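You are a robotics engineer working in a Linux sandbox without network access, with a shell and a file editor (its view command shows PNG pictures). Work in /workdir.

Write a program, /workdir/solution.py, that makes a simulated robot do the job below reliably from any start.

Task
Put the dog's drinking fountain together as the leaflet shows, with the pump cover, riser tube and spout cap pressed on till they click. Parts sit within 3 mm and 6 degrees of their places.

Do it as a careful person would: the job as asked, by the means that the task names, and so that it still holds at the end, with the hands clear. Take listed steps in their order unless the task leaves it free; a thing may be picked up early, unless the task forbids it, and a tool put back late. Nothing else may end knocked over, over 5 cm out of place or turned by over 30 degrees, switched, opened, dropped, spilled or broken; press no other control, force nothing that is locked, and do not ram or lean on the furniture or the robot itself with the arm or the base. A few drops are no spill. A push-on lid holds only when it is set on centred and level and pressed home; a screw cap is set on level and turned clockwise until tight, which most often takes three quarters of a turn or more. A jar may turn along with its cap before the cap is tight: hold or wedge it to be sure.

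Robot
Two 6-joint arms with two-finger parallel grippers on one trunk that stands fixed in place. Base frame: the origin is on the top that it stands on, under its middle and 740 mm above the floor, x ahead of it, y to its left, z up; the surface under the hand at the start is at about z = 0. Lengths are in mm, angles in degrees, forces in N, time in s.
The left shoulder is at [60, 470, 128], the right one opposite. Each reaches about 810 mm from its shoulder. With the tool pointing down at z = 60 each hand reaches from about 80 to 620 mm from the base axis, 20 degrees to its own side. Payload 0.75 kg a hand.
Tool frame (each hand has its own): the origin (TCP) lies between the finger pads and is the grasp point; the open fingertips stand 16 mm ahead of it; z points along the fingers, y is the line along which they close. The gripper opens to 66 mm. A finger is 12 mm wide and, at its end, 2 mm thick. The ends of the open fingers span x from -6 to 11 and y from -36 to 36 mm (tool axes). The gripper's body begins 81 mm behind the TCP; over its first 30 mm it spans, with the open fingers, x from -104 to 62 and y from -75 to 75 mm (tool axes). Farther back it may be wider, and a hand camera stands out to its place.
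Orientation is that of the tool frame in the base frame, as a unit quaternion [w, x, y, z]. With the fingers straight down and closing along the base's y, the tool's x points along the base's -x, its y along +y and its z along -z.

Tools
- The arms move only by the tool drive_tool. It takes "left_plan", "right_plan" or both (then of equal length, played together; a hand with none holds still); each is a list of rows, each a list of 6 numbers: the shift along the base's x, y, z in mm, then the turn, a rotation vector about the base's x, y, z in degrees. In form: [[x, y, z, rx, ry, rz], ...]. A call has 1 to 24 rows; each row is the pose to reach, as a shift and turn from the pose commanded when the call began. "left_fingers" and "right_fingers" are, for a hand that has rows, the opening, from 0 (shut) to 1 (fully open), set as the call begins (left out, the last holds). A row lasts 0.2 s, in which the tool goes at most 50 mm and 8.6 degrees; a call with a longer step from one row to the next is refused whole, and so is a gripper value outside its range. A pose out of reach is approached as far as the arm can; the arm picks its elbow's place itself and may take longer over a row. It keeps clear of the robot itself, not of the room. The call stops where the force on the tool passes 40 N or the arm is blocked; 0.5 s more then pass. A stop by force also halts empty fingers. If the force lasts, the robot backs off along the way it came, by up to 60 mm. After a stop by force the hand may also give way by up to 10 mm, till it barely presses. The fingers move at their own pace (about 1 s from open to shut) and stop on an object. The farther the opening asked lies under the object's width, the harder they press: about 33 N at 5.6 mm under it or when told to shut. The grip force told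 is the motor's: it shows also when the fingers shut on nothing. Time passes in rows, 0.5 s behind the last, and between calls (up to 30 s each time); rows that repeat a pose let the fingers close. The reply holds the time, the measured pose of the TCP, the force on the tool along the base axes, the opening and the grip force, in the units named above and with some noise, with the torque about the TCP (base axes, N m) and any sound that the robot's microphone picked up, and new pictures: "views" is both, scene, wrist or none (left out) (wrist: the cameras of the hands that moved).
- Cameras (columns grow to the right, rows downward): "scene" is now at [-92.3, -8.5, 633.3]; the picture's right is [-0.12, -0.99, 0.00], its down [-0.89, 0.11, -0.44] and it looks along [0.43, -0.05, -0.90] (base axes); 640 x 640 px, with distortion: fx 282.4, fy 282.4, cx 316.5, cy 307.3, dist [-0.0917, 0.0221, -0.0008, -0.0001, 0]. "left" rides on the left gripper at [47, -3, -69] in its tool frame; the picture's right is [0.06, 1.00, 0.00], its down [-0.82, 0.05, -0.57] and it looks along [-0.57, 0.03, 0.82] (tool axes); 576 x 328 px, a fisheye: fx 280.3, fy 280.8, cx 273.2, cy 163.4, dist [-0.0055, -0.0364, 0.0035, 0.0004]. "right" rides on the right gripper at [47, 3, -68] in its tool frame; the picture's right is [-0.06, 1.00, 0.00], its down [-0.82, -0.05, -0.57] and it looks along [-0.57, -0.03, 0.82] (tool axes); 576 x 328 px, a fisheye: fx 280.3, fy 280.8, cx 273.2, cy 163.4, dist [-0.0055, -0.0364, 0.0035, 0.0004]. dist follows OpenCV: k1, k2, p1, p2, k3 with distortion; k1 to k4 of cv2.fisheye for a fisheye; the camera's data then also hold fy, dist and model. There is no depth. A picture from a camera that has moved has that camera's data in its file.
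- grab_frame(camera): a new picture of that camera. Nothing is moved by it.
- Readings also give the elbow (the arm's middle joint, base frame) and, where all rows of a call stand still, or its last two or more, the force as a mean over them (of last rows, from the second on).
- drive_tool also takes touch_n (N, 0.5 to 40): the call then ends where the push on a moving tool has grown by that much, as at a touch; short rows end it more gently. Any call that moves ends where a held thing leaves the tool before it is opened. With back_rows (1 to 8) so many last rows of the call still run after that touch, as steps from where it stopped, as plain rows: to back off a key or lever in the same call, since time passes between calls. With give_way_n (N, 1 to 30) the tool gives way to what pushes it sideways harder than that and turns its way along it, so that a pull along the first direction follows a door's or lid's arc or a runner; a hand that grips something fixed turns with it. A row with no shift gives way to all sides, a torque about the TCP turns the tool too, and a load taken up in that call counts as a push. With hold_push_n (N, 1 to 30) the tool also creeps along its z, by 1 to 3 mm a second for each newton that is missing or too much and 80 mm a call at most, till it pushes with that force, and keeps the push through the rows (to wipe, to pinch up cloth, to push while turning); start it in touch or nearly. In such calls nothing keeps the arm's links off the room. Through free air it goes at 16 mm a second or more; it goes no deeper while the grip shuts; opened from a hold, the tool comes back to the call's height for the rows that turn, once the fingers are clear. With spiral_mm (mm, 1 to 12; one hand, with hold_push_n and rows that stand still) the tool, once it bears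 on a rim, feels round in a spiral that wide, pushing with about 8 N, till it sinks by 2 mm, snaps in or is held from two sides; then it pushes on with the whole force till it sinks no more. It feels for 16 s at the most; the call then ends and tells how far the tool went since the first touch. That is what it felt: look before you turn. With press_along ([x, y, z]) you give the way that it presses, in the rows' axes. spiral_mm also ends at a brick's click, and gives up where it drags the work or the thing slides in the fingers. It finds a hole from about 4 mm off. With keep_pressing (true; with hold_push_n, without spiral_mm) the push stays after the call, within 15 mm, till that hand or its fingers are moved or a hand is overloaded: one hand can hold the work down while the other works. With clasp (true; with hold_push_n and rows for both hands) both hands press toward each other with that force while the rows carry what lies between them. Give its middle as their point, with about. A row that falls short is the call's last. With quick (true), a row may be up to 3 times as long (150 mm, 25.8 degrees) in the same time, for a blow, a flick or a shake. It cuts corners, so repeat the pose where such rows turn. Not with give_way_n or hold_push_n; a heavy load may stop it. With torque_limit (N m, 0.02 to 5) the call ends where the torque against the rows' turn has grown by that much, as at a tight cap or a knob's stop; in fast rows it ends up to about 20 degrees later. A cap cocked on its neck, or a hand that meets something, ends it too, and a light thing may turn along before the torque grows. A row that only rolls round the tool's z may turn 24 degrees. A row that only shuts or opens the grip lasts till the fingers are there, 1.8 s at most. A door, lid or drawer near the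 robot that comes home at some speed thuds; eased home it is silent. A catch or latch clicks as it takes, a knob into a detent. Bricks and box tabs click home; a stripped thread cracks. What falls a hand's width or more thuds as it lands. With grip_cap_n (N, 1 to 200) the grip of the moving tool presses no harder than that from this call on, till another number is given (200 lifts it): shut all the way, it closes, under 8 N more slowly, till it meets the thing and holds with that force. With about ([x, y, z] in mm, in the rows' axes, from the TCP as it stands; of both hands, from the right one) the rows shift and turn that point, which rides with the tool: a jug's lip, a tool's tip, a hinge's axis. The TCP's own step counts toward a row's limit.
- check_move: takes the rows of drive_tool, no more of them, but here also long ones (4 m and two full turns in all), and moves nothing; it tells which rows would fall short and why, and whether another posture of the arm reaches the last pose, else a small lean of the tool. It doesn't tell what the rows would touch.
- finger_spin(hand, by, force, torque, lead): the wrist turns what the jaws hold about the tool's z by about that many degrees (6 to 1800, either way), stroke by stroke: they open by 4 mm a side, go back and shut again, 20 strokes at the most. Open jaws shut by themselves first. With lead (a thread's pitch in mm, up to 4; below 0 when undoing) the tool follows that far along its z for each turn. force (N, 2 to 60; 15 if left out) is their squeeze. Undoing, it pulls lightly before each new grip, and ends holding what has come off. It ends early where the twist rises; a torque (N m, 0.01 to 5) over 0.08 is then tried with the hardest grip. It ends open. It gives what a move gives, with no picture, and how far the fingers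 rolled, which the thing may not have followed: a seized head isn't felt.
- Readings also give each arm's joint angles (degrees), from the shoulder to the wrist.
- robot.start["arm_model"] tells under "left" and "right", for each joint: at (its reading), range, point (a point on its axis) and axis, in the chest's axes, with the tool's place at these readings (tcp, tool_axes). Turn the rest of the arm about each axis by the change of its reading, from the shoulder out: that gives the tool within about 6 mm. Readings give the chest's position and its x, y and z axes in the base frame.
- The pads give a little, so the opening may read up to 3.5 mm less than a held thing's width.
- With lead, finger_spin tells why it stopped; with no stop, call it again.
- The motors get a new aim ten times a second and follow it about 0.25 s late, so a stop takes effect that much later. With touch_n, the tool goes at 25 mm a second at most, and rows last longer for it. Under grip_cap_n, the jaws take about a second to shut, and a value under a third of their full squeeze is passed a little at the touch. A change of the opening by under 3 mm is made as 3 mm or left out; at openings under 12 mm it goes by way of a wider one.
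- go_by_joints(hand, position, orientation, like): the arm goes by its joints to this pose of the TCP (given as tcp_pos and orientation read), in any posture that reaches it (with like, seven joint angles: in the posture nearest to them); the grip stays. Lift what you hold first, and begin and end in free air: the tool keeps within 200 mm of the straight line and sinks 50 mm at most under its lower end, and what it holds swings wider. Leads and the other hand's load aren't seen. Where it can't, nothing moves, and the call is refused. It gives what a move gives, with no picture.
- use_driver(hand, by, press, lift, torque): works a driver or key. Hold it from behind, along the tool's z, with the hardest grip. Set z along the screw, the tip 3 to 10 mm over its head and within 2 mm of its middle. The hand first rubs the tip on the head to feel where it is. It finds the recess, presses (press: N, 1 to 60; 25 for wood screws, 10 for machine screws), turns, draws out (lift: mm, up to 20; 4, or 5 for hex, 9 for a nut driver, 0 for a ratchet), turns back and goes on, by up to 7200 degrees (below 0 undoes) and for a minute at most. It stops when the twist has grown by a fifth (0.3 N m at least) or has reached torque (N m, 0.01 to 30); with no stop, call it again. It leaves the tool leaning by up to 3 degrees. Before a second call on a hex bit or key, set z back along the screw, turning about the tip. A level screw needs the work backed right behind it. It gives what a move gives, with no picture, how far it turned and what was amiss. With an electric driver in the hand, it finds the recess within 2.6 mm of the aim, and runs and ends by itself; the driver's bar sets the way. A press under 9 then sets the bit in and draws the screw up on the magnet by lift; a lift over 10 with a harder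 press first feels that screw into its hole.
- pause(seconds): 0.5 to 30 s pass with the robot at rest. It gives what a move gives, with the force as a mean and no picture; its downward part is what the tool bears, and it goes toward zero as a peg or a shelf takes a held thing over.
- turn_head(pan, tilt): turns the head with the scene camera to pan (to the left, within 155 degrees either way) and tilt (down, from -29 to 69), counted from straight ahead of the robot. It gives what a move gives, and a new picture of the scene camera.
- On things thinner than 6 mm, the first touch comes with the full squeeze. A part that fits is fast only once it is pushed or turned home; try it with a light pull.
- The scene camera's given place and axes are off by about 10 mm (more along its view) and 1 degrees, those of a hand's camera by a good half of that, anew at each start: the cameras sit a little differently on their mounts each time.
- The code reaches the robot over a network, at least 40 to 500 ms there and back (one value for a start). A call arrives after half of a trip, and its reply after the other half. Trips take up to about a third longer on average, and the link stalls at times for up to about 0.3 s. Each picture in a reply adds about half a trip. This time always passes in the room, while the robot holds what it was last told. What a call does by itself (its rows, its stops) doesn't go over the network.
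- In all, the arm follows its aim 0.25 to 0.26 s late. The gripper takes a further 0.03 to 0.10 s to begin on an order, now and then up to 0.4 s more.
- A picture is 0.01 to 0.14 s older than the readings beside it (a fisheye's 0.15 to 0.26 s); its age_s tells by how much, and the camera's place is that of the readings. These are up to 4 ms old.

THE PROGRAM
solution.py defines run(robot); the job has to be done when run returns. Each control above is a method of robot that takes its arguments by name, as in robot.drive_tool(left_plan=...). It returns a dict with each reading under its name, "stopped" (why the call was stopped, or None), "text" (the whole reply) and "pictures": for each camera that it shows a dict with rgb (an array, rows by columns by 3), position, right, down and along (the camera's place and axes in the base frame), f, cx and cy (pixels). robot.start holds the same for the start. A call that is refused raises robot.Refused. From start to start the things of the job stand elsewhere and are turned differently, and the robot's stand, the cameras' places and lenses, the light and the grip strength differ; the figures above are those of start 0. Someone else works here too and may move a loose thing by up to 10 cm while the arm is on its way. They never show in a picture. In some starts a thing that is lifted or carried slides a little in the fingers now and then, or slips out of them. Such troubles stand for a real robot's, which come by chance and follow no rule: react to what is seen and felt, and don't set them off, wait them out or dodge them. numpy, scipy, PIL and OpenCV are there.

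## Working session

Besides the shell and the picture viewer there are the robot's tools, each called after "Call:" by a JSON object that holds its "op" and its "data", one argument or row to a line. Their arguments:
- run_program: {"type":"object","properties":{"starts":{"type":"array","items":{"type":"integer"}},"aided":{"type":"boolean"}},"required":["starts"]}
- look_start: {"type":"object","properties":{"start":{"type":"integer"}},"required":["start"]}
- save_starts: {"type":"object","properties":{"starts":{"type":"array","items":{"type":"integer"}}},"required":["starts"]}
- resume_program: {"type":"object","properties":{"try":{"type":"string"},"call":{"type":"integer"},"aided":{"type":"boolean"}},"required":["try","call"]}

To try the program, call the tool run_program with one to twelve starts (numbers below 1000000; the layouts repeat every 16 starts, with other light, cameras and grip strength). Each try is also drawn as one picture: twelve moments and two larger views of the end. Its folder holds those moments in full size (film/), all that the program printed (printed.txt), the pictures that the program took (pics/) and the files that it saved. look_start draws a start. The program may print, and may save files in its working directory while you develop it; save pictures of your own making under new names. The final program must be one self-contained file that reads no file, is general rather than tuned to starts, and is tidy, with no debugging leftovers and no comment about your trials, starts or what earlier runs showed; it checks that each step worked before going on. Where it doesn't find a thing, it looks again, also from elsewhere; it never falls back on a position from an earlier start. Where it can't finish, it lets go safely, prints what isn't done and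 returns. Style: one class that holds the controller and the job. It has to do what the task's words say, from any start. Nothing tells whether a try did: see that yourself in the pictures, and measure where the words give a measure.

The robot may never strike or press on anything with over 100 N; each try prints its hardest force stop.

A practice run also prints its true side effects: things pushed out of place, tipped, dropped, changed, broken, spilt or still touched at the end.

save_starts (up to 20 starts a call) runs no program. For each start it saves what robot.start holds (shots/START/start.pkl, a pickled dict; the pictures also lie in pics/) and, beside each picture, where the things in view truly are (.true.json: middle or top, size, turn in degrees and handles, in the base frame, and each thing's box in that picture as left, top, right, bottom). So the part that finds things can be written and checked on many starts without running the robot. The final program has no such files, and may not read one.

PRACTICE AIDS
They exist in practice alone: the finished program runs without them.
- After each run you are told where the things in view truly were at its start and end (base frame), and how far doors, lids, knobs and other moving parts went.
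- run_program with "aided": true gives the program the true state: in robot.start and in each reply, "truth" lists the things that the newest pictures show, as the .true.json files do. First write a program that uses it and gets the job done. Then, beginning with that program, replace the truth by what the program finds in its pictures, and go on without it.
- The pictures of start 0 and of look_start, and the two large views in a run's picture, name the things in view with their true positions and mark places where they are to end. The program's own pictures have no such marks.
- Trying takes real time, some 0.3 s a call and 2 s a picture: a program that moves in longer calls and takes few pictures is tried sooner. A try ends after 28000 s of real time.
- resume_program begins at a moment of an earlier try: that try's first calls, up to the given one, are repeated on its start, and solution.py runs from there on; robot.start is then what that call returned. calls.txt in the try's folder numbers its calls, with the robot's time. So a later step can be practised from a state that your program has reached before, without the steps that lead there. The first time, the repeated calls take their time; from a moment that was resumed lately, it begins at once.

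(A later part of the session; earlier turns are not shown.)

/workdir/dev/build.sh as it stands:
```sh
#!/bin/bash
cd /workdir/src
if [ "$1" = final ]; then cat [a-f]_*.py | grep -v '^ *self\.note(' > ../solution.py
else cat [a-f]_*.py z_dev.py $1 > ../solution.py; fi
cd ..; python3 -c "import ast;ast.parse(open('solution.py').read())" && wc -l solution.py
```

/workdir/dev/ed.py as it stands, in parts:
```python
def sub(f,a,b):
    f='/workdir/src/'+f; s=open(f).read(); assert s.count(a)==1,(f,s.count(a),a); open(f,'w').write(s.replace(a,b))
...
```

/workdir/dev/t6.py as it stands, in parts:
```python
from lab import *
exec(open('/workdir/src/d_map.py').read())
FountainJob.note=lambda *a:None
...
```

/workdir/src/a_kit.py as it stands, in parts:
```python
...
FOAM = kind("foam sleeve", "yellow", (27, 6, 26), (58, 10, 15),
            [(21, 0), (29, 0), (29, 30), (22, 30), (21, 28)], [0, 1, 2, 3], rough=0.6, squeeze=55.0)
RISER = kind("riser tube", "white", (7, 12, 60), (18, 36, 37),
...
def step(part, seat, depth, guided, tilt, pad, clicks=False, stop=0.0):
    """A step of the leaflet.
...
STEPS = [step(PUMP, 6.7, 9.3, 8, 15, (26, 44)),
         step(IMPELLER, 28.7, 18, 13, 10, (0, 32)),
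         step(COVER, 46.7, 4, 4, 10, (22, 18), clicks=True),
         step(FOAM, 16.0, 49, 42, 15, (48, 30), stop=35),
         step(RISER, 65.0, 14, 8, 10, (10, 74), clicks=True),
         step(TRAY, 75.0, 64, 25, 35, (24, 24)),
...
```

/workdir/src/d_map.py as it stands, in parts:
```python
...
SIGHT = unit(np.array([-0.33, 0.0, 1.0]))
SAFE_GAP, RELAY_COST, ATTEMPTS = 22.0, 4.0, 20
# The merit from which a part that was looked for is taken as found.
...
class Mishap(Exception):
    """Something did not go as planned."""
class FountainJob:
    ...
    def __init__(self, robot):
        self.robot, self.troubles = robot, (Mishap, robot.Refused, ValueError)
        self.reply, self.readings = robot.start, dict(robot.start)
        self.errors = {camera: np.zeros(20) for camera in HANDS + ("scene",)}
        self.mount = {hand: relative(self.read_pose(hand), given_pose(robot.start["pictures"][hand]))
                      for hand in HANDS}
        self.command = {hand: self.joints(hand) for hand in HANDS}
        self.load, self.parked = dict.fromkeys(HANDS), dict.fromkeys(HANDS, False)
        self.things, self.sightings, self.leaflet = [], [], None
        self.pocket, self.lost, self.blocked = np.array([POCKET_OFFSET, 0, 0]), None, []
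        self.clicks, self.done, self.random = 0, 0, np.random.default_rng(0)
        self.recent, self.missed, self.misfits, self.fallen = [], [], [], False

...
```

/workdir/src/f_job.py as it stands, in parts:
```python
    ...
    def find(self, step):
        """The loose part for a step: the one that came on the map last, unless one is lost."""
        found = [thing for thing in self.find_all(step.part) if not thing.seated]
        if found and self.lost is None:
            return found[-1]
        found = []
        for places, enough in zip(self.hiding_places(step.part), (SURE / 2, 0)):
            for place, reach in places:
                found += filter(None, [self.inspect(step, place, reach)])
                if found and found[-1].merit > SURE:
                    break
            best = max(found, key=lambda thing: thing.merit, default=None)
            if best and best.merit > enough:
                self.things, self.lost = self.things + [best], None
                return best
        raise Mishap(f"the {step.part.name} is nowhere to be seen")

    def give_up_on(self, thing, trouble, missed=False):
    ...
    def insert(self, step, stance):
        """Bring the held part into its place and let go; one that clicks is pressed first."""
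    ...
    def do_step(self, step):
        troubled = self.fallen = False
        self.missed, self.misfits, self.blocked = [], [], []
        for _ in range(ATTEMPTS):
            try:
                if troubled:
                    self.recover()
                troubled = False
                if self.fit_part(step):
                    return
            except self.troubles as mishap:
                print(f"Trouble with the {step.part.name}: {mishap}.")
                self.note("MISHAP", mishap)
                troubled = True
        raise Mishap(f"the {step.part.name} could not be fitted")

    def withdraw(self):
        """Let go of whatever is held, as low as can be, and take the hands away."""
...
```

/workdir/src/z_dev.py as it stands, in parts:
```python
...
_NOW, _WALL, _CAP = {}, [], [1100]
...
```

```bash
cd /workdir; python3 - <<'EOF'
import sys; sys.path.insert(0,'dev')
from ed import sub, between
sub('a_kit.py','step(FOAM, 16.0, 49, 42, 15,','step(FOAM, 16.0, 49, 47, 15,')
sub('a_kit.py','squeeze=55.0)','squeeze=55.3)')
sub('d_map.py','SAFE_GAP, RELAY_COST, ATTEMPTS = 22.0, 4.0, 20','SAFE_GAP, RELAY_COST = 22.0, 4.0\n# How often a step is tried, and how often the whole table is searched in vain for its part.\nATTEMPTS, SEARCHES = 20, 5')
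sub('d_map.py','self.recent, self.missed, self.misfits, self.fallen = [], [], [], False','self.recent, self.missed, self.misfits, self.fallen, self.searches = [], [], [], False, 0')
sub('f_job.py','''                return best
        raise Mishap(''','''                return best
        self.searches += 1
        raise Mishap(''')
sub('f_job.py','self.missed, self.misfits, self.blocked = [], [], []','self.missed, self.misfits, self.blocked, self.searches = [], [], [], 0')
sub('f_job.py','''                troubled = True
        raise Mishap(''','''                troubled = True
            if self.searches == SEARCHES:
                break
        raise Mishap(''')
EOF
diff -r dev/src_B src | cut -c1-160
cat > /tmp/x_foam.py <<'EOF'

_RESUME = ("030_start4303", 208)
_CAP[0] = 90
FOAM.squeeze = 53.5


def _MAIN(job):
    job.do_step(STEPS[3])
EOF
dev/build.sh /tmp/x_foam.py
```

```text
diff -r dev/src_B/a_kit.py src/a_kit.py
55c55
<             [(21, 0), (29, 0), (29, 30), (22, 30), (21, 28)], [0, 1, 2, 3], rough=0.6, squeeze=55.0)
---
>             [(21, 0), (29, 0), (29, 30), (22, 30), (21, 28)], [0, 1, 2, 3], rough=0.6, squeeze=55.3)
85c85
<          step(FOAM, 16.0, 49, 42, 15, (48, 30), stop=35),
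---
>          step(FOAM, 16.0, 49, 47, 15, (48, 30), stop=35),
diff -r dev/src_B/d_map.py src/d_map.py
12c12,14
< SAFE_GAP, RELAY_COST, ATTEMPTS = 22.0, 4.0, 20
---
> SAFE_GAP, RELAY_COST = 22.0, 4.0
> # How often a step is tried, and how often the whole table is searched in vain for its part.
> ATTEMPTS, SEARCHES = 20, 5
107c109
<         self.recent, self.missed, self.misfits, self.fallen = [], [], [], False
---
>         self.recent, self.missed, self.misfits, self.fallen, self.searches = [], [], [], False, 0
diff -r dev/src_B/f_job.py src/f_job.py
82a83
>         self.searches += 1
418c419
<         self.missed, self.misfits, self.blocked = [], [], []
---
>         self.missed, self.misfits, self.blocked, self.searches = [], [], [], 0
429a431,432
>             if self.searches == SEARCHES:
>                 break
diff -r dev/src_B/z_dev.py src/z_dev.py
10c10
< _NOW, _WALL = {}, []
---
> _NOW, _WALL, _CAP = {}, [], [1100]
30a31
>             if len(_CALLS) >= _CAP[0]: raise OverflowError("call cap")
2033 solution.py
```

Call:
{"op": "resume_program", "data": {
  "try": "030_start4303",
  "call": 208,
  "aided": true
}}

```text
start 4303: the program ran to its end; ended at 445 s after 46 calls; force stops 0; side effects: none; picture: runs/033_start4303/film.png
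truly, at the start (base frame, mm): fountain basin middle [285.0, -90.0, 52.0], turned -90.0 degrees; fountain pump middle [251.0, 97.0, 22.0], turned 116.0 degrees; pump impeller middle [144.0, 213.0, 16.0], turned 12.0 degrees; foam sleeve middle [414.0, 127.0, 15.0], turned -54.0 degrees; filter tray middle [497.0, 307.0, 12.0], turned -160.0 degrees; carbon filter middle [109.0, -80.0, 9.0], turned -179.0 degrees; carbon filter middle [221.0, -267.0, 9.0], turned 72.0 degrees; steel lid middle [359.0, -491.0, 10.0], turned -157.0 degrees; pump cover middle [435.0, -94.0, 16.0], turned 145.0 degrees; riser tube middle [358.0, -229.0, 37.0], turned -79.0 degrees; spout cap middle [137.0, 91.0, 13.0], turned -34.0 degrees; leaflet middle [589.0, -102.0, 133.0], turned -94.0 degrees
truly, at the end (base frame, mm): fountain basin middle [285.0, -90.0, 52.0], turned -90.0 degrees; fountain pump middle [285.0, -90.0, 29.0], turned 120.0 degrees; foam sleeve middle [285.0, -90.0, 31.0], turned -74.0 degrees; filter tray middle [497.0, 307.0, 12.0], turned -160.0 degrees; carbon filter middle [109.0, -80.0, 9.0], turned -179.0 degrees; carbon filter middle [221.0, -267.0, 9.0], turned 72.0 degrees; steel lid middle [359.0, -491.0, 10.0], turned -157.0 degrees; pump cover middle [285.0, -90.0, 63.0], turned 37.0 degrees; riser tube middle [358.0, -229.0, 37.0], turned -79.0 degrees; spout cap middle [137.0, 91.0, 13.0], turned -34.0 degrees; leaflet middle [589.0, -102.0, 133.0], turned -94.0 degrees
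```

```bash
cd /workdir; cp dev/final_A.py solution.py; cut -c1-230 runs/033_start4303/mylog.txt | head -40
```

```text
[0] plan foam sleeve left tilts 15.0 15.0 yaws 315 290 roll 0.0 cost 6.06 
[17]   !! drive_tool {'stopped': 'stopped in row 2 (left hand): the held thing left the tool; the commanded pose is now the measured one', 'stopped in row 2 (left hand)': 'the held thing left the tool; the commanded pose is now th
[18] grip [-1.2 -0.5 -0.3] 52.1
[20] load sup 0.53 chi 9.75  [ 0.5 -0.6  0.1] [-0.2 -0.5]
[24] load sup 0.55 chi 11.09  [0.6 0.5 0.6] [-0.2  0.4]
[27] load sup 0.54 chi 12.37  [0.4 0.7 0.5] [-0.2  0.5]
[36] aimed [-0.1  0.7 49.5] true [ 0.  0. 48.  2.] Fz 2.3 true-est [-0.  -0.9 -1.7]
[42]   !! drive_tool {'stopped': 'stopped in row 1 (left hand): the held thing left the tool; the commanded pose is now the measured one', 'stopped in row 1 (left hand)': 'the held thing left the tool; the commanded pose is now th
[42] down [ 1.2 -0.3 38.9] true [ 1. -1. 45.  1.] Fz 0.6
[42] rests [ 1.2 -0.3 38.9] true [ 1. -1. 45.  1.] Fz 0.6
[46] placed foam sleeve [-0.1  0.6  0.6] lean 0.59 sup 0.9 col 0.88 true [0. 0. 0. 0.]
[46] cpu 5.47 time 444.4
```

```bash
cd /workdir; sed -i 's/FOAM.squeeze = 53.5/FOAM.squeeze = 54.3/' /tmp/x_foam.py; dev/build.sh /tmp/x_foam.py
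```

```text
2033 solution.py
```

Call:
{"op": "resume_program", "data": {
  "try": "030_start4303",
  "call": 208,
  "aided": true
}}

```text
start 4303: the program ran to its end; ended at 439 s after 41 calls; force stops 0; side effects: none; picture: runs/034_start4303/film.png
truly, at the start (base frame, mm): fountain basin middle [285.0, -90.0, 52.0], turned -90.0 degrees; fountain pump middle [251.0, 97.0, 22.0], turned 116.0 degrees; pump impeller middle [144.0, 213.0, 16.0], turned 12.0 degrees; foam sleeve middle [414.0, 127.0, 15.0], turned -54.0 degrees; filter tray middle [497.0, 307.0, 12.0], turned -160.0 degrees; carbon filter middle [109.0, -80.0, 9.0], turned -179.0 degrees; carbon filter middle [221.0, -267.0, 9.0], turned 72.0 degrees; steel lid middle [359.0, -491.0, 10.0], turned -157.0 degrees; pump cover middle [435.0, -94.0, 16.0], turned 145.0 degrees; riser tube middle [358.0, -229.0, 37.0], turned -79.0 degrees; spout cap middle [137.0, 91.0, 13.0], turned -34.0 degrees; leaflet middle [589.0, -102.0, 133.0], turned -94.0 degrees
truly, at the end (base frame, mm): fountain basin middle [285.0, -90.0, 52.0], turned -90.0 degrees; fountain pump middle [285.0, -90.0, 29.0], turned 119.0 degrees; foam sleeve middle [285.0, -90.0, 31.0], turned -78.0 degrees; filter tray middle [497.0, 307.0, 12.0], turned -160.0 degrees; carbon filter middle [109.0, -80.0, 9.0], turned -179.0 degrees; carbon filter middle [221.0, -267.0, 9.0], turned 72.0 degrees; steel lid middle [359.0, -491.0, 10.0], turned -157.0 degrees; pump cover middle [285.0, -90.0, 63.0], turned 36.0 degrees; riser tube middle [358.0, -229.0, 37.0], turned -79.0 degrees; spout cap middle [137.0, 91.0, 13.0], turned -34.0 degrees; leaflet middle [589.0, -102.0, 133.0], turned -94.0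 degrees
```

```bash
cd /workdir; cut -c1-170 runs/034_start4303/mylog.txt | head -30; sed -i 's/FOAM.squeeze = 54.3/FOAM.squeeze = 54.8/' /tmp/x_foam.py; dev/build.sh /tmp/x_foam.py
```

```text
[0] plan foam sleeve left tilts 15.0 15.0 yaws 315 290 roll 0.0 cost 6.06 
[16]   !! drive_tool {'stopped': 'stopped in row 2 (left hand): the held thing left the tool; the commanded pose is now the measured one', 'stopped in row 2 (left hand)':
[17] grip [-0.8 -1.1  1.4] 54.2
[23] load sup 0.74 chi 6.2  [0.7 0.1 0.6] [-0.1  0.1]
[31] aimed [-0.1  0.2 50.2] true [ 0.  0. 48.  1.] Fz 1.7 true-est [ 0.3 -0.5 -1.9]
[37] down [-1.1  1.2 34.3] true [-1.  1. 36.  1.] Fz 1.8
[37] rests [-1.1  1.2 34.3] true [-1.  1. 36.  1.] Fz 1.8
[41] placed foam sleeve [-1.   0.9  0.6] lean 0.58 sup 0.88 col 0.77 true [0. 0. 0. 0.]
[41] cpu 5.28 time 439.1
2033 solution.py
```

Call:
{"op": "resume_program", "data": {
  "try": "030_start4303",
  "call": 208,
  "aided": true
}}

```text
start 4303: the program ran to its end; ended at 445 s after 45 calls; force stops 0; side effects: none; picture: runs/035_start4303/film.png
truly, at the start (base frame, mm): fountain basin middle [285.0, -90.0, 52.0], turned -90.0 degrees; fountain pump middle [251.0, 97.0, 22.0], turned 116.0 degrees; pump impeller middle [144.0, 213.0, 16.0], turned 12.0 degrees; foam sleeve middle [414.0, 127.0, 15.0], turned -54.0 degrees; filter tray middle [497.0, 307.0, 12.0], turned -160.0 degrees; carbon filter middle [109.0, -80.0, 9.0], turned -179.0 degrees; carbon filter middle [221.0, -267.0, 9.0], turned 72.0 degrees; steel lid middle [359.0, -491.0, 10.0], turned -157.0 degrees; pump cover middle [435.0, -94.0, 16.0], turned 145.0 degrees; riser tube middle [358.0, -229.0, 37.0], turned -79.0 degrees; spout cap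 middle [137.0, 91.0, 13.0], turned -34.0 degrees; leaflet middle [589.0, -102.0, 133.0], turned -94.0 degrees
truly, at the end (base frame, mm): fountain basin middle [285.0, -90.0, 52.0], turned -90.0 degrees; fountain pump middle [285.0, -90.0, 29.0], turned 120.0 degrees; foam sleeve middle [285.0, -89.0, 31.0], turned -75.0 degrees; filter tray middle [497.0, 307.0, 12.0], turned -160.0 degrees; carbon filter middle [109.0, -80.0, 9.0], turned -179.0 degrees; carbon filter middle [221.0, -267.0, 9.0], turned 72.0 degrees; steel lid middle [359.0, -491.0, 10.0], turned -157.0 degrees; pump cover middle [285.0, -90.0, 63.0], turned 37.0 degrees; riser tube middle [358.0, -229.0, 37.0], turned -79.0 degrees; spout cap middle [137.0, 91.0, 13.0], turned -34.0 degrees; leaflet middle [589.0, -102.0, 133.0], turned -94.0 degrees
```

```bash
cd /workdir; cp dev/final_A.py solution.py; cut -c1-170 runs/035_start4303/mylog.txt | head -30
```

```text
[0] plan foam sleeve left tilts 15.0 15.0 yaws 315 290 roll 0.0 cost 6.06 
[17]   !! drive_tool {'stopped': 'stopped in row 2 (left hand): the held thing left the tool; the commanded pose is now the measured one', 'stopped in row 2 (left hand)':
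[18] grip [-0.4 -1.5 -0.9] 53.6
[24] load sup 0.66 chi 6.89  [0.7 0.1 0.5] [-0.1  0.1]
[27] load sup 0.65 chi 7.36  [0.7 0.2 0.5] [-0.1  0.2]
[35] aimed [ 0.4  0.1 59. ] true [ 1. -1. 57.  1.] Fz -1.1 true-est [-0.2 -1.1 -2.1]
[41] down [-0.3  0.3 35.3] true [-1.  0. 36.  2.] Fz 5.5
[41] rests [-0.3  0.3 35.3] true [-1.  0. 36.  2.] Fz 5.5
[45] placed foam sleeve [-0.6  1.5  0.6] lean 0.44 sup 0.86 col 1.0 true [0. 1. 0. 0.]
[45] cpu 6.16 time 444.4
```

```bash
cd /workdir; dev/build.sh final; cp solution.py dev/final_B.py; rm -rf dev/src_B2; cp -r src dev/src_B2; md5sum solution.py; awk 'length>110{print FILENAME": "FNR": "length}' solution.py; grep -n "note(\|pickle\|open(\|truth\|_CAP" solution.py; python3 - <<'EOF'
import ast,re
src=open('/workdir/solution.py').read(); t=ast.parse(src)
names=[n.name for n in ast.walk(t) if isinstance(n,ast.FunctionDef)]+[x.id for n in t.body if isinstance(n,ast.Assign) for y in n.targets for x in ast.walk(y) if isinstance(x,ast.Name)]
print('unused:',[n for n in names if len(re.findall(r'\b'+n+r'\b',src))<2])
for f in ast.walk(t):
    if isinstance(f,ast.FunctionDef):
        st={x.id for x in ast.walk(f) if isinstance(x,ast.Name) and isinstance(x.ctx,ast.Store)}|{a.arg for a in f.args.args}
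        ld={x.id for x in ast.walk(f) if isinstance(x,ast.Name) and isinstance(x.ctx,ast.Load)}
        u=st-ld-{'_','self'}
        if u: print(f.name,u)
EOF
diff dev/final_A.py solution.py | grep -c '^[<>]'
```

```text
1893 solution.py
0b053a2bf478fadbb2691431b30995f7  solution.py
unused: ['__init__']
56
```

Call:
{"op": "run_program", "data": {
  "starts": [5009,5010,5011,5012,5013,5014,5015,5016,5019,5020,5021,5023],
  "aided": false
}}

```text
start 5009: the program ran to its end; ended at 775 s after 519 calls; force stops 0; side effects: none; picture: runs/036_start5009/film.png
truly, at the start (base frame, mm): fountain basin middle [335.0, -40.0, 52.0], turned -90.0 degrees; fountain pump middle [373.0, 146.0, 22.0], turned 104.0 degrees; pump impeller middle [486.0, -47.0, 16.0], turned 63.0 degrees; foam sleeve middle [490.0, 146.0, 15.0], turned -20.0 degrees; filter tray middle [430.0, 369.0, 12.0], turned 28.0 degrees; carbon filter middle [186.0, -270.0, 9.0], turned -154.0 degrees; carbon filter middle [287.0, -200.0, 9.0], turned 128.0 degrees; steel lid middle [367.0, -486.0, 10.0], turned 56.0 degrees; pump cover middle [231.0, 295.0, 16.0], turned 160.0 degrees; riser tube middle [511.0, -105.0, 37.0], turned -105.0 degrees; spout cap middle [154.0, 241.0, 13.0], turned 160.0 degrees; leaflet middle [651.0, -46.0, 133.0], turned -90.0 degrees
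truly, at the end (base frame, mm): fountain basin middle [335.0, -40.0, 52.0], turned -90.0 degrees; steel lid middle [335.0, -41.0, 110.0], turned 71.0 degrees; riser tube middle [335.0, -40.0, 102.0], turned -93.0 degrees; spout cap middle [335.0, -40.0, 140.0], turned 117.0 degrees
The fountain is put together.

start 5010: the program ran to its end; ended at 959 s after 634 calls; force stops 0; side effects: none; picture: runs/036_start5010/film.png
truly, at the start (base frame, mm): fountain basin middle [363.0, -105.0, 52.0], turned -93.0 degrees; fountain pump middle [149.0, -12.0, 22.0], turned 74.0 degrees; pump impeller middle [632.0, 94.0, 16.0], turned 170.0 degrees; foam sleeve middle [314.0, 61.0, 15.0], turned 19.0 degrees; filter tray middle [391.0, 248.0, 12.0], turned -90.0 degrees; carbon filter middle [356.0, -267.0, 9.0], turned 23.0 degrees; carbon filter middle [114.0, -194.0, 9.0], turned -95.0 degrees; steel lid middle [292.0, -467.0, 10.0], turned -121.0 degrees; pump cover middle [249.0, 264.0, 16.0], turned 151.0 degrees; riser tube middle [445.0, -267.0, 37.0], turned -103.0 degrees; spout cap middle [135.0, 122.0, 13.0], turned -64.0 degrees; leaflet middle [599.0, -182.0, 133.0], turned -86.0 degrees
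truly, at the end (base frame, mm): fountain basin middle [362.0, -105.0, 52.0], turned -93.0 degrees; filter tray middle [362.0, -105.0, 87.0], turned -137.0 degrees; steel lid middle [362.0, -105.0, 110.0], turned -52.0 degrees; riser tube middle [362.0, -104.0, 102.0], turned -82.0 degrees; spout cap middle [362.0, -104.0, 140.0], turned -99.0 degrees
Trouble with the steel lid: the steel lid is not where it was.
The fountain is put together.

start 5011: the program ran to its end; ended at 764 s after 554 calls; force stops 0; side effects: none; picture: runs/036_start5011/film.png
truly, at the start (base frame, mm): fountain basin middle [349.0, -33.0, 52.0], turned -90.0 degrees; fountain pump middle [153.0, 89.0, 22.0], turned -132.0 degrees; pump impeller middle [158.0, 157.0, 16.0], turned 10.0 degrees; foam sleeve middle [435.0, 137.0, 15.0], turned -78.0 degrees; filter tray middle [469.0, 381.0, 12.0], turned -167.0 degrees; carbon filter middle [175.0, -183.0, 9.0], turned 94.0 degrees; carbon filter middle [505.0, -131.0, 9.0], turned 102.0 degrees; steel lid middle [273.0, -439.0, 10.0], turned -42.0 degrees; pump cover middle [154.0, 257.0, 16.0], turned -20.0 degrees; riser tube middle [319.0, -194.0, 37.0], turned -124.0 degrees; spout cap middle [268.0, 172.0, 13.0], turned 68.0 degrees; leaflet middle [654.0, -40.0, 133.0], turned -90.0 degrees
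truly, at the end (base frame, mm): fountain basin middle [349.0, -33.0, 52.0], turned -90.0 degrees; steel lid middle [349.0, -33.0, 110.0], turned 63.0 degrees; riser tube middle [350.0, -33.0, 102.0], turned -133.0 degrees; spout cap middle [350.0, -33.0, 140.0], turned -5.0 degrees
The fountain is put together.

start 5012: the program ran to its end; ended at 895 s after 607 calls; force stops 0; side effects: none; picture: runs/036_start5012/film.png
truly, at the start (base frame, mm): fountain basin middle [266.0, -100.0, 52.0], turned -91.0 degrees; fountain pump middle [458.0, -186.0, 22.0], turned -161.0 degrees; pump impeller middle [241.0, 226.0, 16.0], turned -178.0 degrees; foam sleeve middle [402.0, 91.0, 15.0], turned -62.0 degrees; filter tray middle [440.0, 256.0, 12.0], turned -81.0 degrees; carbon filter middle [429.0, -20.0, 9.0], turned 80.0 degrees; carbon filter middle [335.0, -275.0, 9.0], turned -119.0 degrees; steel lid middle [297.0, -472.0, 10.0], turned 98.0 degrees; pump cover middle [280.0, 59.0, 16.0], turned -53.0 degrees; riser tube middle [265.0, -315.0, 37.0], turned -103.0 degrees; spout cap middle [205.0, 150.0, 13.0], turned -165.0 degrees; leaflet middle [600.0, -138.0, 133.0], turned -90.0 degrees
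truly, at the end (base frame, mm): fountain basin middle [266.0, -100.0, 52.0], turned -91.0 degrees; steel lid middle [265.0, -100.0, 110.0], turned 170.0 degrees; spout cap middle [265.0, -100.0, 140.0], turned 141.0 degrees
The fountain is put together.

start 5013: the program ran to its end; ended at 1050 s after 607 calls; force stops 0; side effects: none; picture: runs/036_start5013/film.png
truly, at the start (base frame, mm): fountain basin middle [286.0, -91.0, 52.0], turned -88.0 degrees; fountain pump middle [103.0, -64.0, 22.0], turned -104.0 degrees; pump impeller middle [133.0, 36.0, 16.0], turned 72.0 degrees; foam sleeve middle [457.0, -26.0, 15.0], turned -98.0 degrees; filter tray middle [438.0, 323.0, 12.0], turned -141.0 degrees; carbon filter middle [411.0, -387.0, 9.0], turned -26.0 degrees; carbon filter middle [277.0, -304.0, 9.0], turned -29.0 degrees; steel lid middle [340.0, -549.0, 10.0], turned 1.0 degrees; pump cover middle [287.0, 135.0, 16.0], turned -162.0 degrees; riser tube middle [371.0, -325.0, 37.0], turned -98.0 degrees; spout cap middle [66.0, 226.0, 13.0], turned -73.0 degrees; leaflet middle [605.0, -73.0, 133.0], turned -90.0 degrees
truly, at the end (base frame, mm): fountain basin middle [232.0, -160.0, 52.0], turned -87.0 degrees; steel lid middle [232.0, -160.0, 110.0], turned 106.0 degrees; riser tube middle [232.0, -160.0, 102.0], turned -62.0 degrees; spout cap middle [232.0, -160.0, 140.0], turned -83.0 degrees
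Trouble with the pump: the basin is not where it was.
The fountain is put together.

start 5014: the program ran to its end; ended at 1170 s after 669 calls; force stops 1, the hardest at 40 N; side effects: none; picture: runs/036_start5014/film.png
truly, at the start (base frame, mm): fountain basin middle [279.0, -89.0, 52.0], turned -89.0 degrees; fountain pump middle [222.0, -258.0, 22.0], turned -111.0 degrees; pump impeller middle [435.0, 21.0, 16.0], turned -97.0 degrees; foam sleeve middle [348.0, 68.0, 15.0], turned 95.0 degrees; filter tray middle [343.0, 228.0, 12.0], turned 176.0 degrees; carbon filter middle [101.0, -145.0, 9.0], turned 117.0 degrees; carbon filter middle [115.0, -272.0, 9.0], turned -114.0 degrees; steel lid middle [320.0, -520.0, 10.0], turned -56.0 degrees; pump cover middle [256.0, 79.0, 16.0], turned -107.0 degrees; riser tube middle [432.0, -225.0, 37.0], turned -71.0 degrees; spout cap middle [187.0, 213.0, 13.0], turned -51.0 degrees; leaflet middle [609.0, -47.0, 133.0], turned -91.0 degrees
truly, at the end (base frame, mm): fountain basin middle [279.0, -89.0, 52.0], turned -89.0 degrees; steel lid middle [279.0, -88.0, 110.0], turned -36.0 degrees; spout cap middle [279.0, -89.0, 140.0], turned -95.0 degrees
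Trouble with the carbon filter: the carbon filter slipped out of the fingers.
The fountain is put together.

start 5015: the program ran to its end; ended at 828 s after 566 calls; force stops 0; side effects: none; picture: runs/036_start5015/film.png
truly, at the start (base frame, mm): fountain basin middle [290.0, -70.0, 52.0], turned -86.0 degrees; fountain pump middle [446.0, 30.0, 22.0], turned 83.0 degrees; pump impeller middle [135.0, 265.0, 16.0], turned 105.0 degrees; foam sleeve middle [455.0, -58.0, 15.0], turned -172.0 degrees; filter tray middle [340.0, 231.0, 12.0], turned 77.0 degrees; carbon filter middle [54.0, -163.0, 9.0], turned -23.0 degrees; carbon filter middle [242.0, -245.0, 9.0], turned -9.0 degrees; steel lid middle [302.0, -480.0, 10.0], turned -76.0 degrees; pump cover middle [175.0, 163.0, 16.0], turned 119.0 degrees; riser tube middle [365.0, -278.0, 37.0], turned -53.0 degrees; spout cap middle [75.0, 175.0, 13.0], turned 7.0 degrees; leaflet middle [605.0, -45.0, 133.0], turned -91.0 degrees
truly, at the end (base frame, mm): fountain basin middle [290.0, -69.0, 52.0], turned -86.0 degrees; steel lid middle [291.0, -70.0, 110.0], turned -11.0 degrees; spout cap middle [290.0, -69.0, 140.0], turned -13.0 degrees
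The fountain is put together.

start 5016: the program ran to its end; ended at 876 s after 610 calls; force stops 0; side effects: none; picture: runs/036_start5016/film.png
truly, at the start (base frame, mm): fountain basin middle [335.0, -40.0, 52.0], turned -90.0 degrees; fountain pump middle [328.0, -199.0, 22.0], turned 79.0 degrees; pump impeller middle [245.0, 166.0, 16.0], turned 176.0 degrees; foam sleeve middle [449.0, 120.0, 15.0], turned -157.0 degrees; filter tray middle [531.0, 312.0, 12.0], turned -36.0 degrees; carbon filter middle [499.0, -100.0, 9.0], turned 38.0 degrees; carbon filter middle [167.0, 41.0, 9.0], turned 89.0 degrees; steel lid middle [446.0, -419.0, 10.0], turned 106.0 degrees; pump cover middle [344.0, 122.0, 16.0], turned -5.0 degrees; riser tube middle [478.0, -216.0, 37.0], turned -85.0 degrees; spout cap middle [188.0, 254.0, 13.0], turned -40.0 degrees; leaflet middle [661.0, -56.0, 133.0], turned -90.0 degrees
truly, at the end (base frame, mm): fountain basin middle [335.0, -40.0, 52.0], turned -90.0 degrees; steel lid middle [334.0, -41.0, 110.0], turned 176.0 degrees; riser tube middle [334.0, -40.0, 102.0], turned -60.0 degrees; spout cap middle [334.0, -41.0, 140.0], turned -85.0 degrees
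Trouble with the impeller: the impeller is not where it was.
The fountain is put together.

start 5019: the program ran to its end; ended at 730 s after 489 calls; force stops 0; side effects: none; picture: runs/036_start5019/film.png
truly, at the start (base frame, mm): fountain basin middle [270.0, -20.0, 52.0], turned -172.0 degrees; fountain pump middle [205.0, 271.0, 22.0], turned -106.0 degrees; pump impeller middle [89.0, 146.0, 16.0], turned 100.0 degrees; foam sleeve middle [471.0, 62.0, 15.0], turned 16.0 degrees; filter tray middle [426.0, 398.0, 12.0], turned -146.0 degrees; carbon filter middle [149.0, -294.0, 9.0], turned 166.0 degrees; carbon filter middle [501.0, -170.0, 9.0], turned -9.0 degrees; steel lid middle [333.0, -492.0, 10.0], turned 68.0 degrees; pump cover middle [462.0, -21.0, 16.0], turned -4.0 degrees; riser tube middle [431.0, -89.0, 37.0], turned -83.0 degrees; spout cap middle [353.0, 182.0, 13.0], turned -173.0 degrees; leaflet middle [650.0, -87.0, 133.0], turned -88.0 degrees
truly, at the end (base frame, mm): fountain basin middle [270.0, -20.0, 52.0], turned -172.0 degrees; steel lid middle [270.0, -20.0, 110.0], turned 76.0 degrees; spout cap middle [271.0, -20.0, 140.0], turned 167.0 degrees
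The fountain is put together.

start 5020: the program ran to its end; ended at 949 s after 653 calls; force stops 0; side effects: none; picture: runs/036_start5020/film.png
truly, at the start (base frame, mm): fountain basin middle [355.0, -56.0, 52.0], turned -96.0 degrees; fountain pump middle [205.0, 126.0, 22.0], turned 80.0 degrees; pump impeller middle [172.0, 213.0, 16.0], turned -133.0 degrees; foam sleeve middle [477.0, 120.0, 15.0], turned 147.0 degrees; filter tray middle [464.0, 363.0, 12.0], turned -35.0 degrees; carbon filter middle [293.0, -246.0, 9.0], turned 180.0 degrees; carbon filter middle [167.0, -135.0, 9.0], turned 142.0 degrees; steel lid middle [350.0, -432.0, 10.0], turned 93.0 degrees; pump cover middle [167.0, -53.0, 16.0], turned 11.0 degrees; riser tube middle [381.0, -223.0, 37.0], turned -70.0 degrees; spout cap middle [97.0, 339.0, 13.0], turned -27.0 degrees; leaflet middle [643.0, -87.0, 133.0], turned -91.0 degrees
truly, at the end (base frame, mm): fountain basin middle [355.0, -56.0, 52.0], turned -96.0 degrees; steel lid middle [355.0, -57.0, 110.0], turned 162.0 degrees; riser tube middle [355.0, -56.0, 102.0], turned -90.0 degrees; spout cap middle [355.0, -56.0, 140.0], turned -58.0 degrees
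Trouble with the pump cover: the pump cover is not where it was.
The fountain is put together.

start 5021: the program ran to its end; ended at 898 s after 639 calls; force stops 0; side effects: none; picture: runs/036_start5021/film.png
truly, at the start (base frame, mm): fountain basin middle [335.0, -40.0, 52.0], turned -90.0 degrees; fountain pump middle [159.0, 151.0, 22.0], turned 31.0 degrees; pump impeller middle [233.0, 250.0, 16.0], turned -96.0 degrees; foam sleeve middle [492.0, 146.0, 15.0], turned 92.0 degrees; filter tray middle [497.0, 364.0, 12.0], turned 99.0 degrees; carbon filter middle [151.0, -55.0, 9.0], turned -170.0 degrees; carbon filter middle [503.0, -52.0, 9.0], turned -177.0 degrees; steel lid middle [312.0, -353.0, 10.0], turned -4.0 degrees; pump cover middle [328.0, 188.0, 16.0], turned 3.0 degrees; riser tube middle [491.0, -120.0, 37.0], turned -72.0 degrees; spout cap middle [413.0, 126.0, 13.0], turned 162.0 degrees; leaflet middle [656.0, -23.0, 133.0], turned -91.0 degrees
truly, at the end (base frame, mm): fountain basin middle [335.0, -40.0, 52.0], turned -90.0 degrees; steel lid middle [335.0, -39.0, 110.0], turned 25.0 degrees; riser tube middle [335.0, -40.0, 102.0], turned -87.0 degrees; spout cap middle [335.0, -40.0, 140.0], turned 47.0 degrees
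Trouble with the pump: the pump is not where it was.
The fountain is put together.

start 5023: the program ran to its end; ended at 797 s after 500 calls; force stops 0; side effects: none; picture: runs/036_start5023/film.png
truly, at the start (base frame, mm): fountain basin middle [285.0, -90.0, 52.0], turned -90.0 degrees; fountain pump middle [251.0, 97.0, 22.0], turned 116.0 degrees; pump impeller middle [144.0, 213.0, 16.0], turned 12.0 degrees; foam sleeve middle [414.0, 127.0, 15.0], turned -54.0 degrees; filter tray middle [497.0, 307.0, 12.0], turned -160.0 degrees; carbon filter middle [109.0, -80.0, 9.0], turned -179.0 degrees; carbon filter middle [221.0, -267.0, 9.0], turned 72.0 degrees; steel lid middle [359.0, -491.0, 10.0], turned -157.0 degrees; pump cover middle [435.0, -94.0, 16.0], turned 145.0 degrees; riser tube middle [358.0, -229.0, 37.0], turned -79.0 degrees; spout cap middle [137.0, 91.0, 13.0], turned -34.0 degrees; leaflet middle [589.0, -102.0, 133.0], turned -94.0 degrees
truly, at the end (base frame, mm): fountain basin middle [285.0, -90.0, 52.0], turned -90.0 degrees; filter tray middle [285.0, -90.0, 87.0], turned 149.0 degrees; carbon filter middle [333.0, -118.0, 87.0], turned 155.0 degrees; steel lid middle [285.0, -91.0, 110.0], turned -155.0 degrees; riser tube middle [285.0, -91.0, 102.0], turned -127.0 degrees; spout cap middle [285.0, -91.0, 140.0], turned -55.0 degrees
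The fountain is put together.
```

```bash
cd /workdir; md5sum solution.py dev/final_B.py; ls runs | tail -13; cat dev/sheet.py; ls runs/036_start5014 runs/036_start5014/film; head -5 runs/036_start5014/calls.txt; grep -n -i "stop\|thud\|snap\|click\|pop" runs/036_start5014/calls.txt | cut -c1-260
```

```text
0b053a2bf478fadbb2691431b30995f7  solution.py
0b053a2bf478fadbb2691431b30995f7  dev/final_B.py
035_start4303
036_start5009
036_start5010
036_start5011
036_start5012
036_start5013
036_start5014
036_start5015
036_start5016
036_start5019
036_start5020
036_start5021
036_start5023
"""Contact sheet: the last hand picture of each visit to the basin.  usage: out run:x:y ..."""
import sys, glob, json, cv2, numpy as np
sys.path.insert(0,'/workdir'); from solution import project
rows=[]; T=150
for arg in sys.argv[2:]:
    run,x,y=arg.split(':'); b=np.array([float(x),float(y),60.]); pics=[]
    for f in sorted(glob.glob(f'/workdir/runs/{run}/pics/*.json'),key=lambda f:int(f.split('/')[-1].split('_')[0])):
        if 'scene' in f: continue
        j=json.load(open(f)); p=np.array(j['position']); R=np.c_[j['right'],j['down'],j['along']]
        n=int(f.split('/')[-1].split('_')[0]); ray=R@[0,-0.25,1]; hit=p+ray*(60-p[2])/ray[2]
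        pics.append((n,f,j,p,R,n>29 and np.hypot(*(p-b)[:2])<150 and p[2]>100 and np.hypot(*(hit-b)[:2])<125))
    tiles=[]
    for a,nx in zip(pics,pics[1:]+[(0,)*6]):
        if a[5] and not nx[5]:
            n,f,j,p,R,_=a; im=cv2.imread(f[:-4]+'png'); c=project(j,((b+[0,0,10]-p)@R)[None])[0].astype(int); h=150
            im=cv2.copyMakeBorder(im,400,400,400,400,0)[c[1]+400-h:c[1]+400+h,c[0]+400-h:c[0]+400+h]
            im=(255*(cv2.resize(im,(T,T),interpolation=cv2.INTER_AREA)/255.)**0.7).astype(np.uint8)
            cv2.putText(im,f'{run[9:]} {n}',(2,12),0,.4,(0,255,255),1); tiles.append(im)
    rows.append(tiles)
w=max(map(len,rows))
cv2.imwrite(sys.argv[1],np.vstack([np.hstack(r+[r[0]*0]*(w-len(r))) for r in rows]))
runs/036_start5014:
calls.txt
film
film.png
pics
printed.txt
solution.py

runs/036_start5014/film:
00_0s.png
01_35s.png
02_95s.png
03_138s.png
04_198s.png
05_278s.png
06_389s.png
07_535s.png
08_735s.png
09_863s.png
10_1009s.png
11_1170s.png
1 4.2 s drive_tool
2 5.4 s drive_tool
3 8.1 s drive_tool
4 9.2 s drive_tool
5 11.3 s drive_tool
```

```bash
cd /workdir; python3 dev/sheet.py /tmp/s36a.png 036_start5009:335:-40 036_start5010:362:-105 036_start5011:349:-33 036_start5012:266:-100 036_start5013:232:-160 036_start5014:279:-89; python3 dev/sheet.py /tmp/s36b.png 036_start5015:290:-69 036_start5016:335:-40 036_start5019:270:-20 036_start5020:355:-56 036_start5021:335:-40 036_start5023:285:-90; python3 -c "
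from PIL import Image
for f in 'ab': print(Image.open(f'/tmp/s36{f}.png').size)"; cat runs/036_start5014/printed.txt; awk '{print $4}' runs/036_start5014/calls.txt | sort | uniq -c; awk 'NF>4' runs/036_start5014/calls.txt | head
```

```text
(1800, 900)
(1800, 900)
Trouble with the carbon filter: the carbon filter slipped out of the fingers.
The fountain is put together.
    666 drive_tool
      2 pause
      1 turn_head
```

View /tmp/s36a.png

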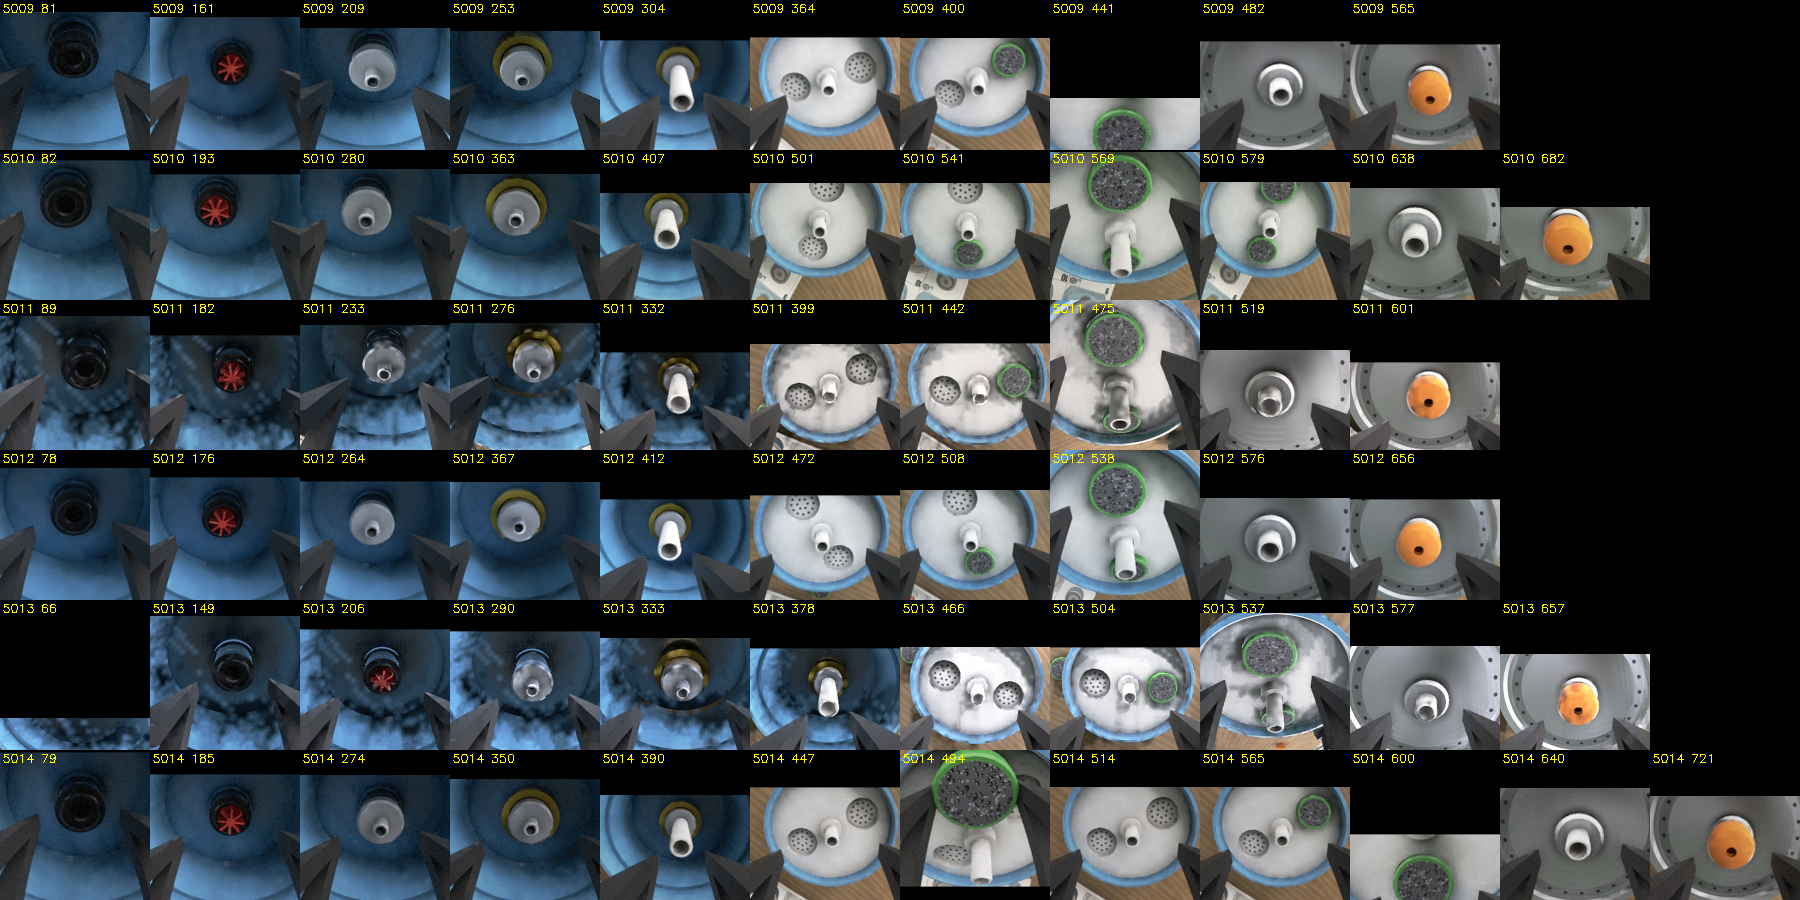

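View /tmp/s36b.png

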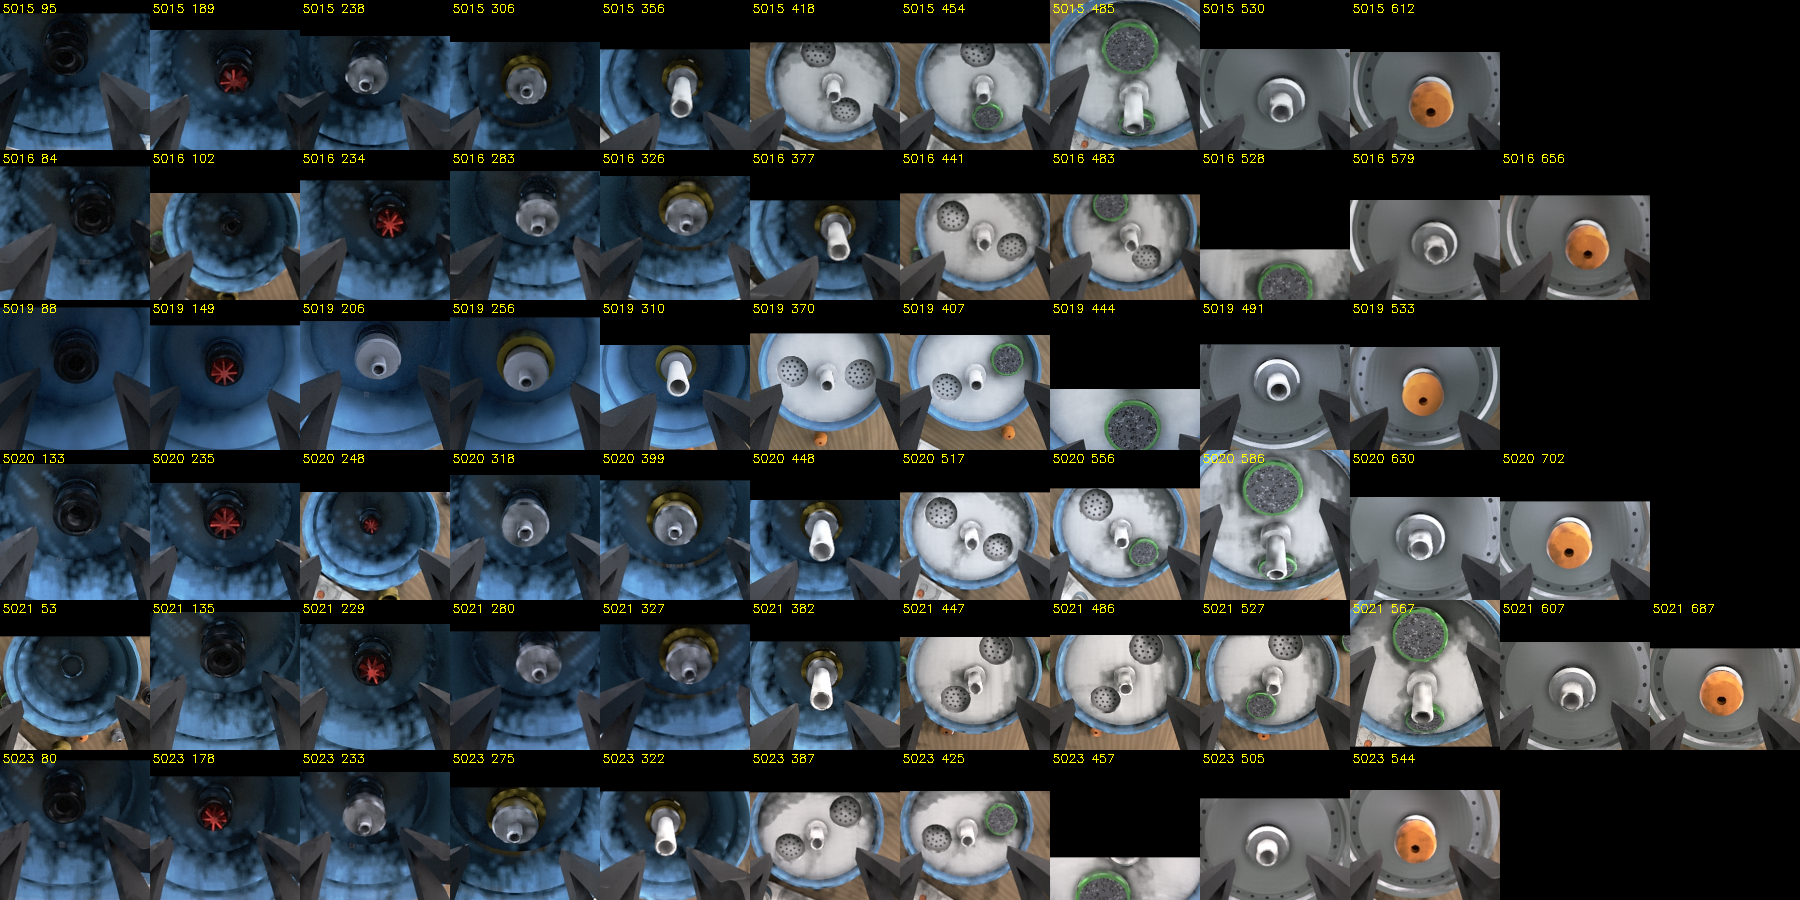

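```bash
cd /workdir; python3 - <<'EOF'
import glob,cv2,numpy as np
def sheet(run,lo,hi,out,cols=5):
    fs=sorted([f for f in glob.glob(f'runs/{run}/pics/*.png') if lo<=int(f.split('/')[-1].split('_')[0])<=hi],key=lambda f:int(f.split('/')[-1].split('_')[0]))
    t=[]
    for f in fs:
        im=cv2.imread(f); im=cv2.resize(im,(384,219),interpolation=cv2.INTER_AREA); cv2.putText(im,f.split('/')[-1][:-4],(4,16),0,.55,(0,255,255),1); t.append(im)
    while len(t)%cols: t.append(t[0]*0)
    cv2.imwrite(out,np.vstack([np.hstack(t[i:i+cols]) for i in range(0,len(t),cols)])); print(len(fs))
sheet('036_start5014',447,605,'/tmp/s5014.png')
sheet('036_start5013',25,150,'/tmp/s5013.png')
EOF
```

```text
26
22
```

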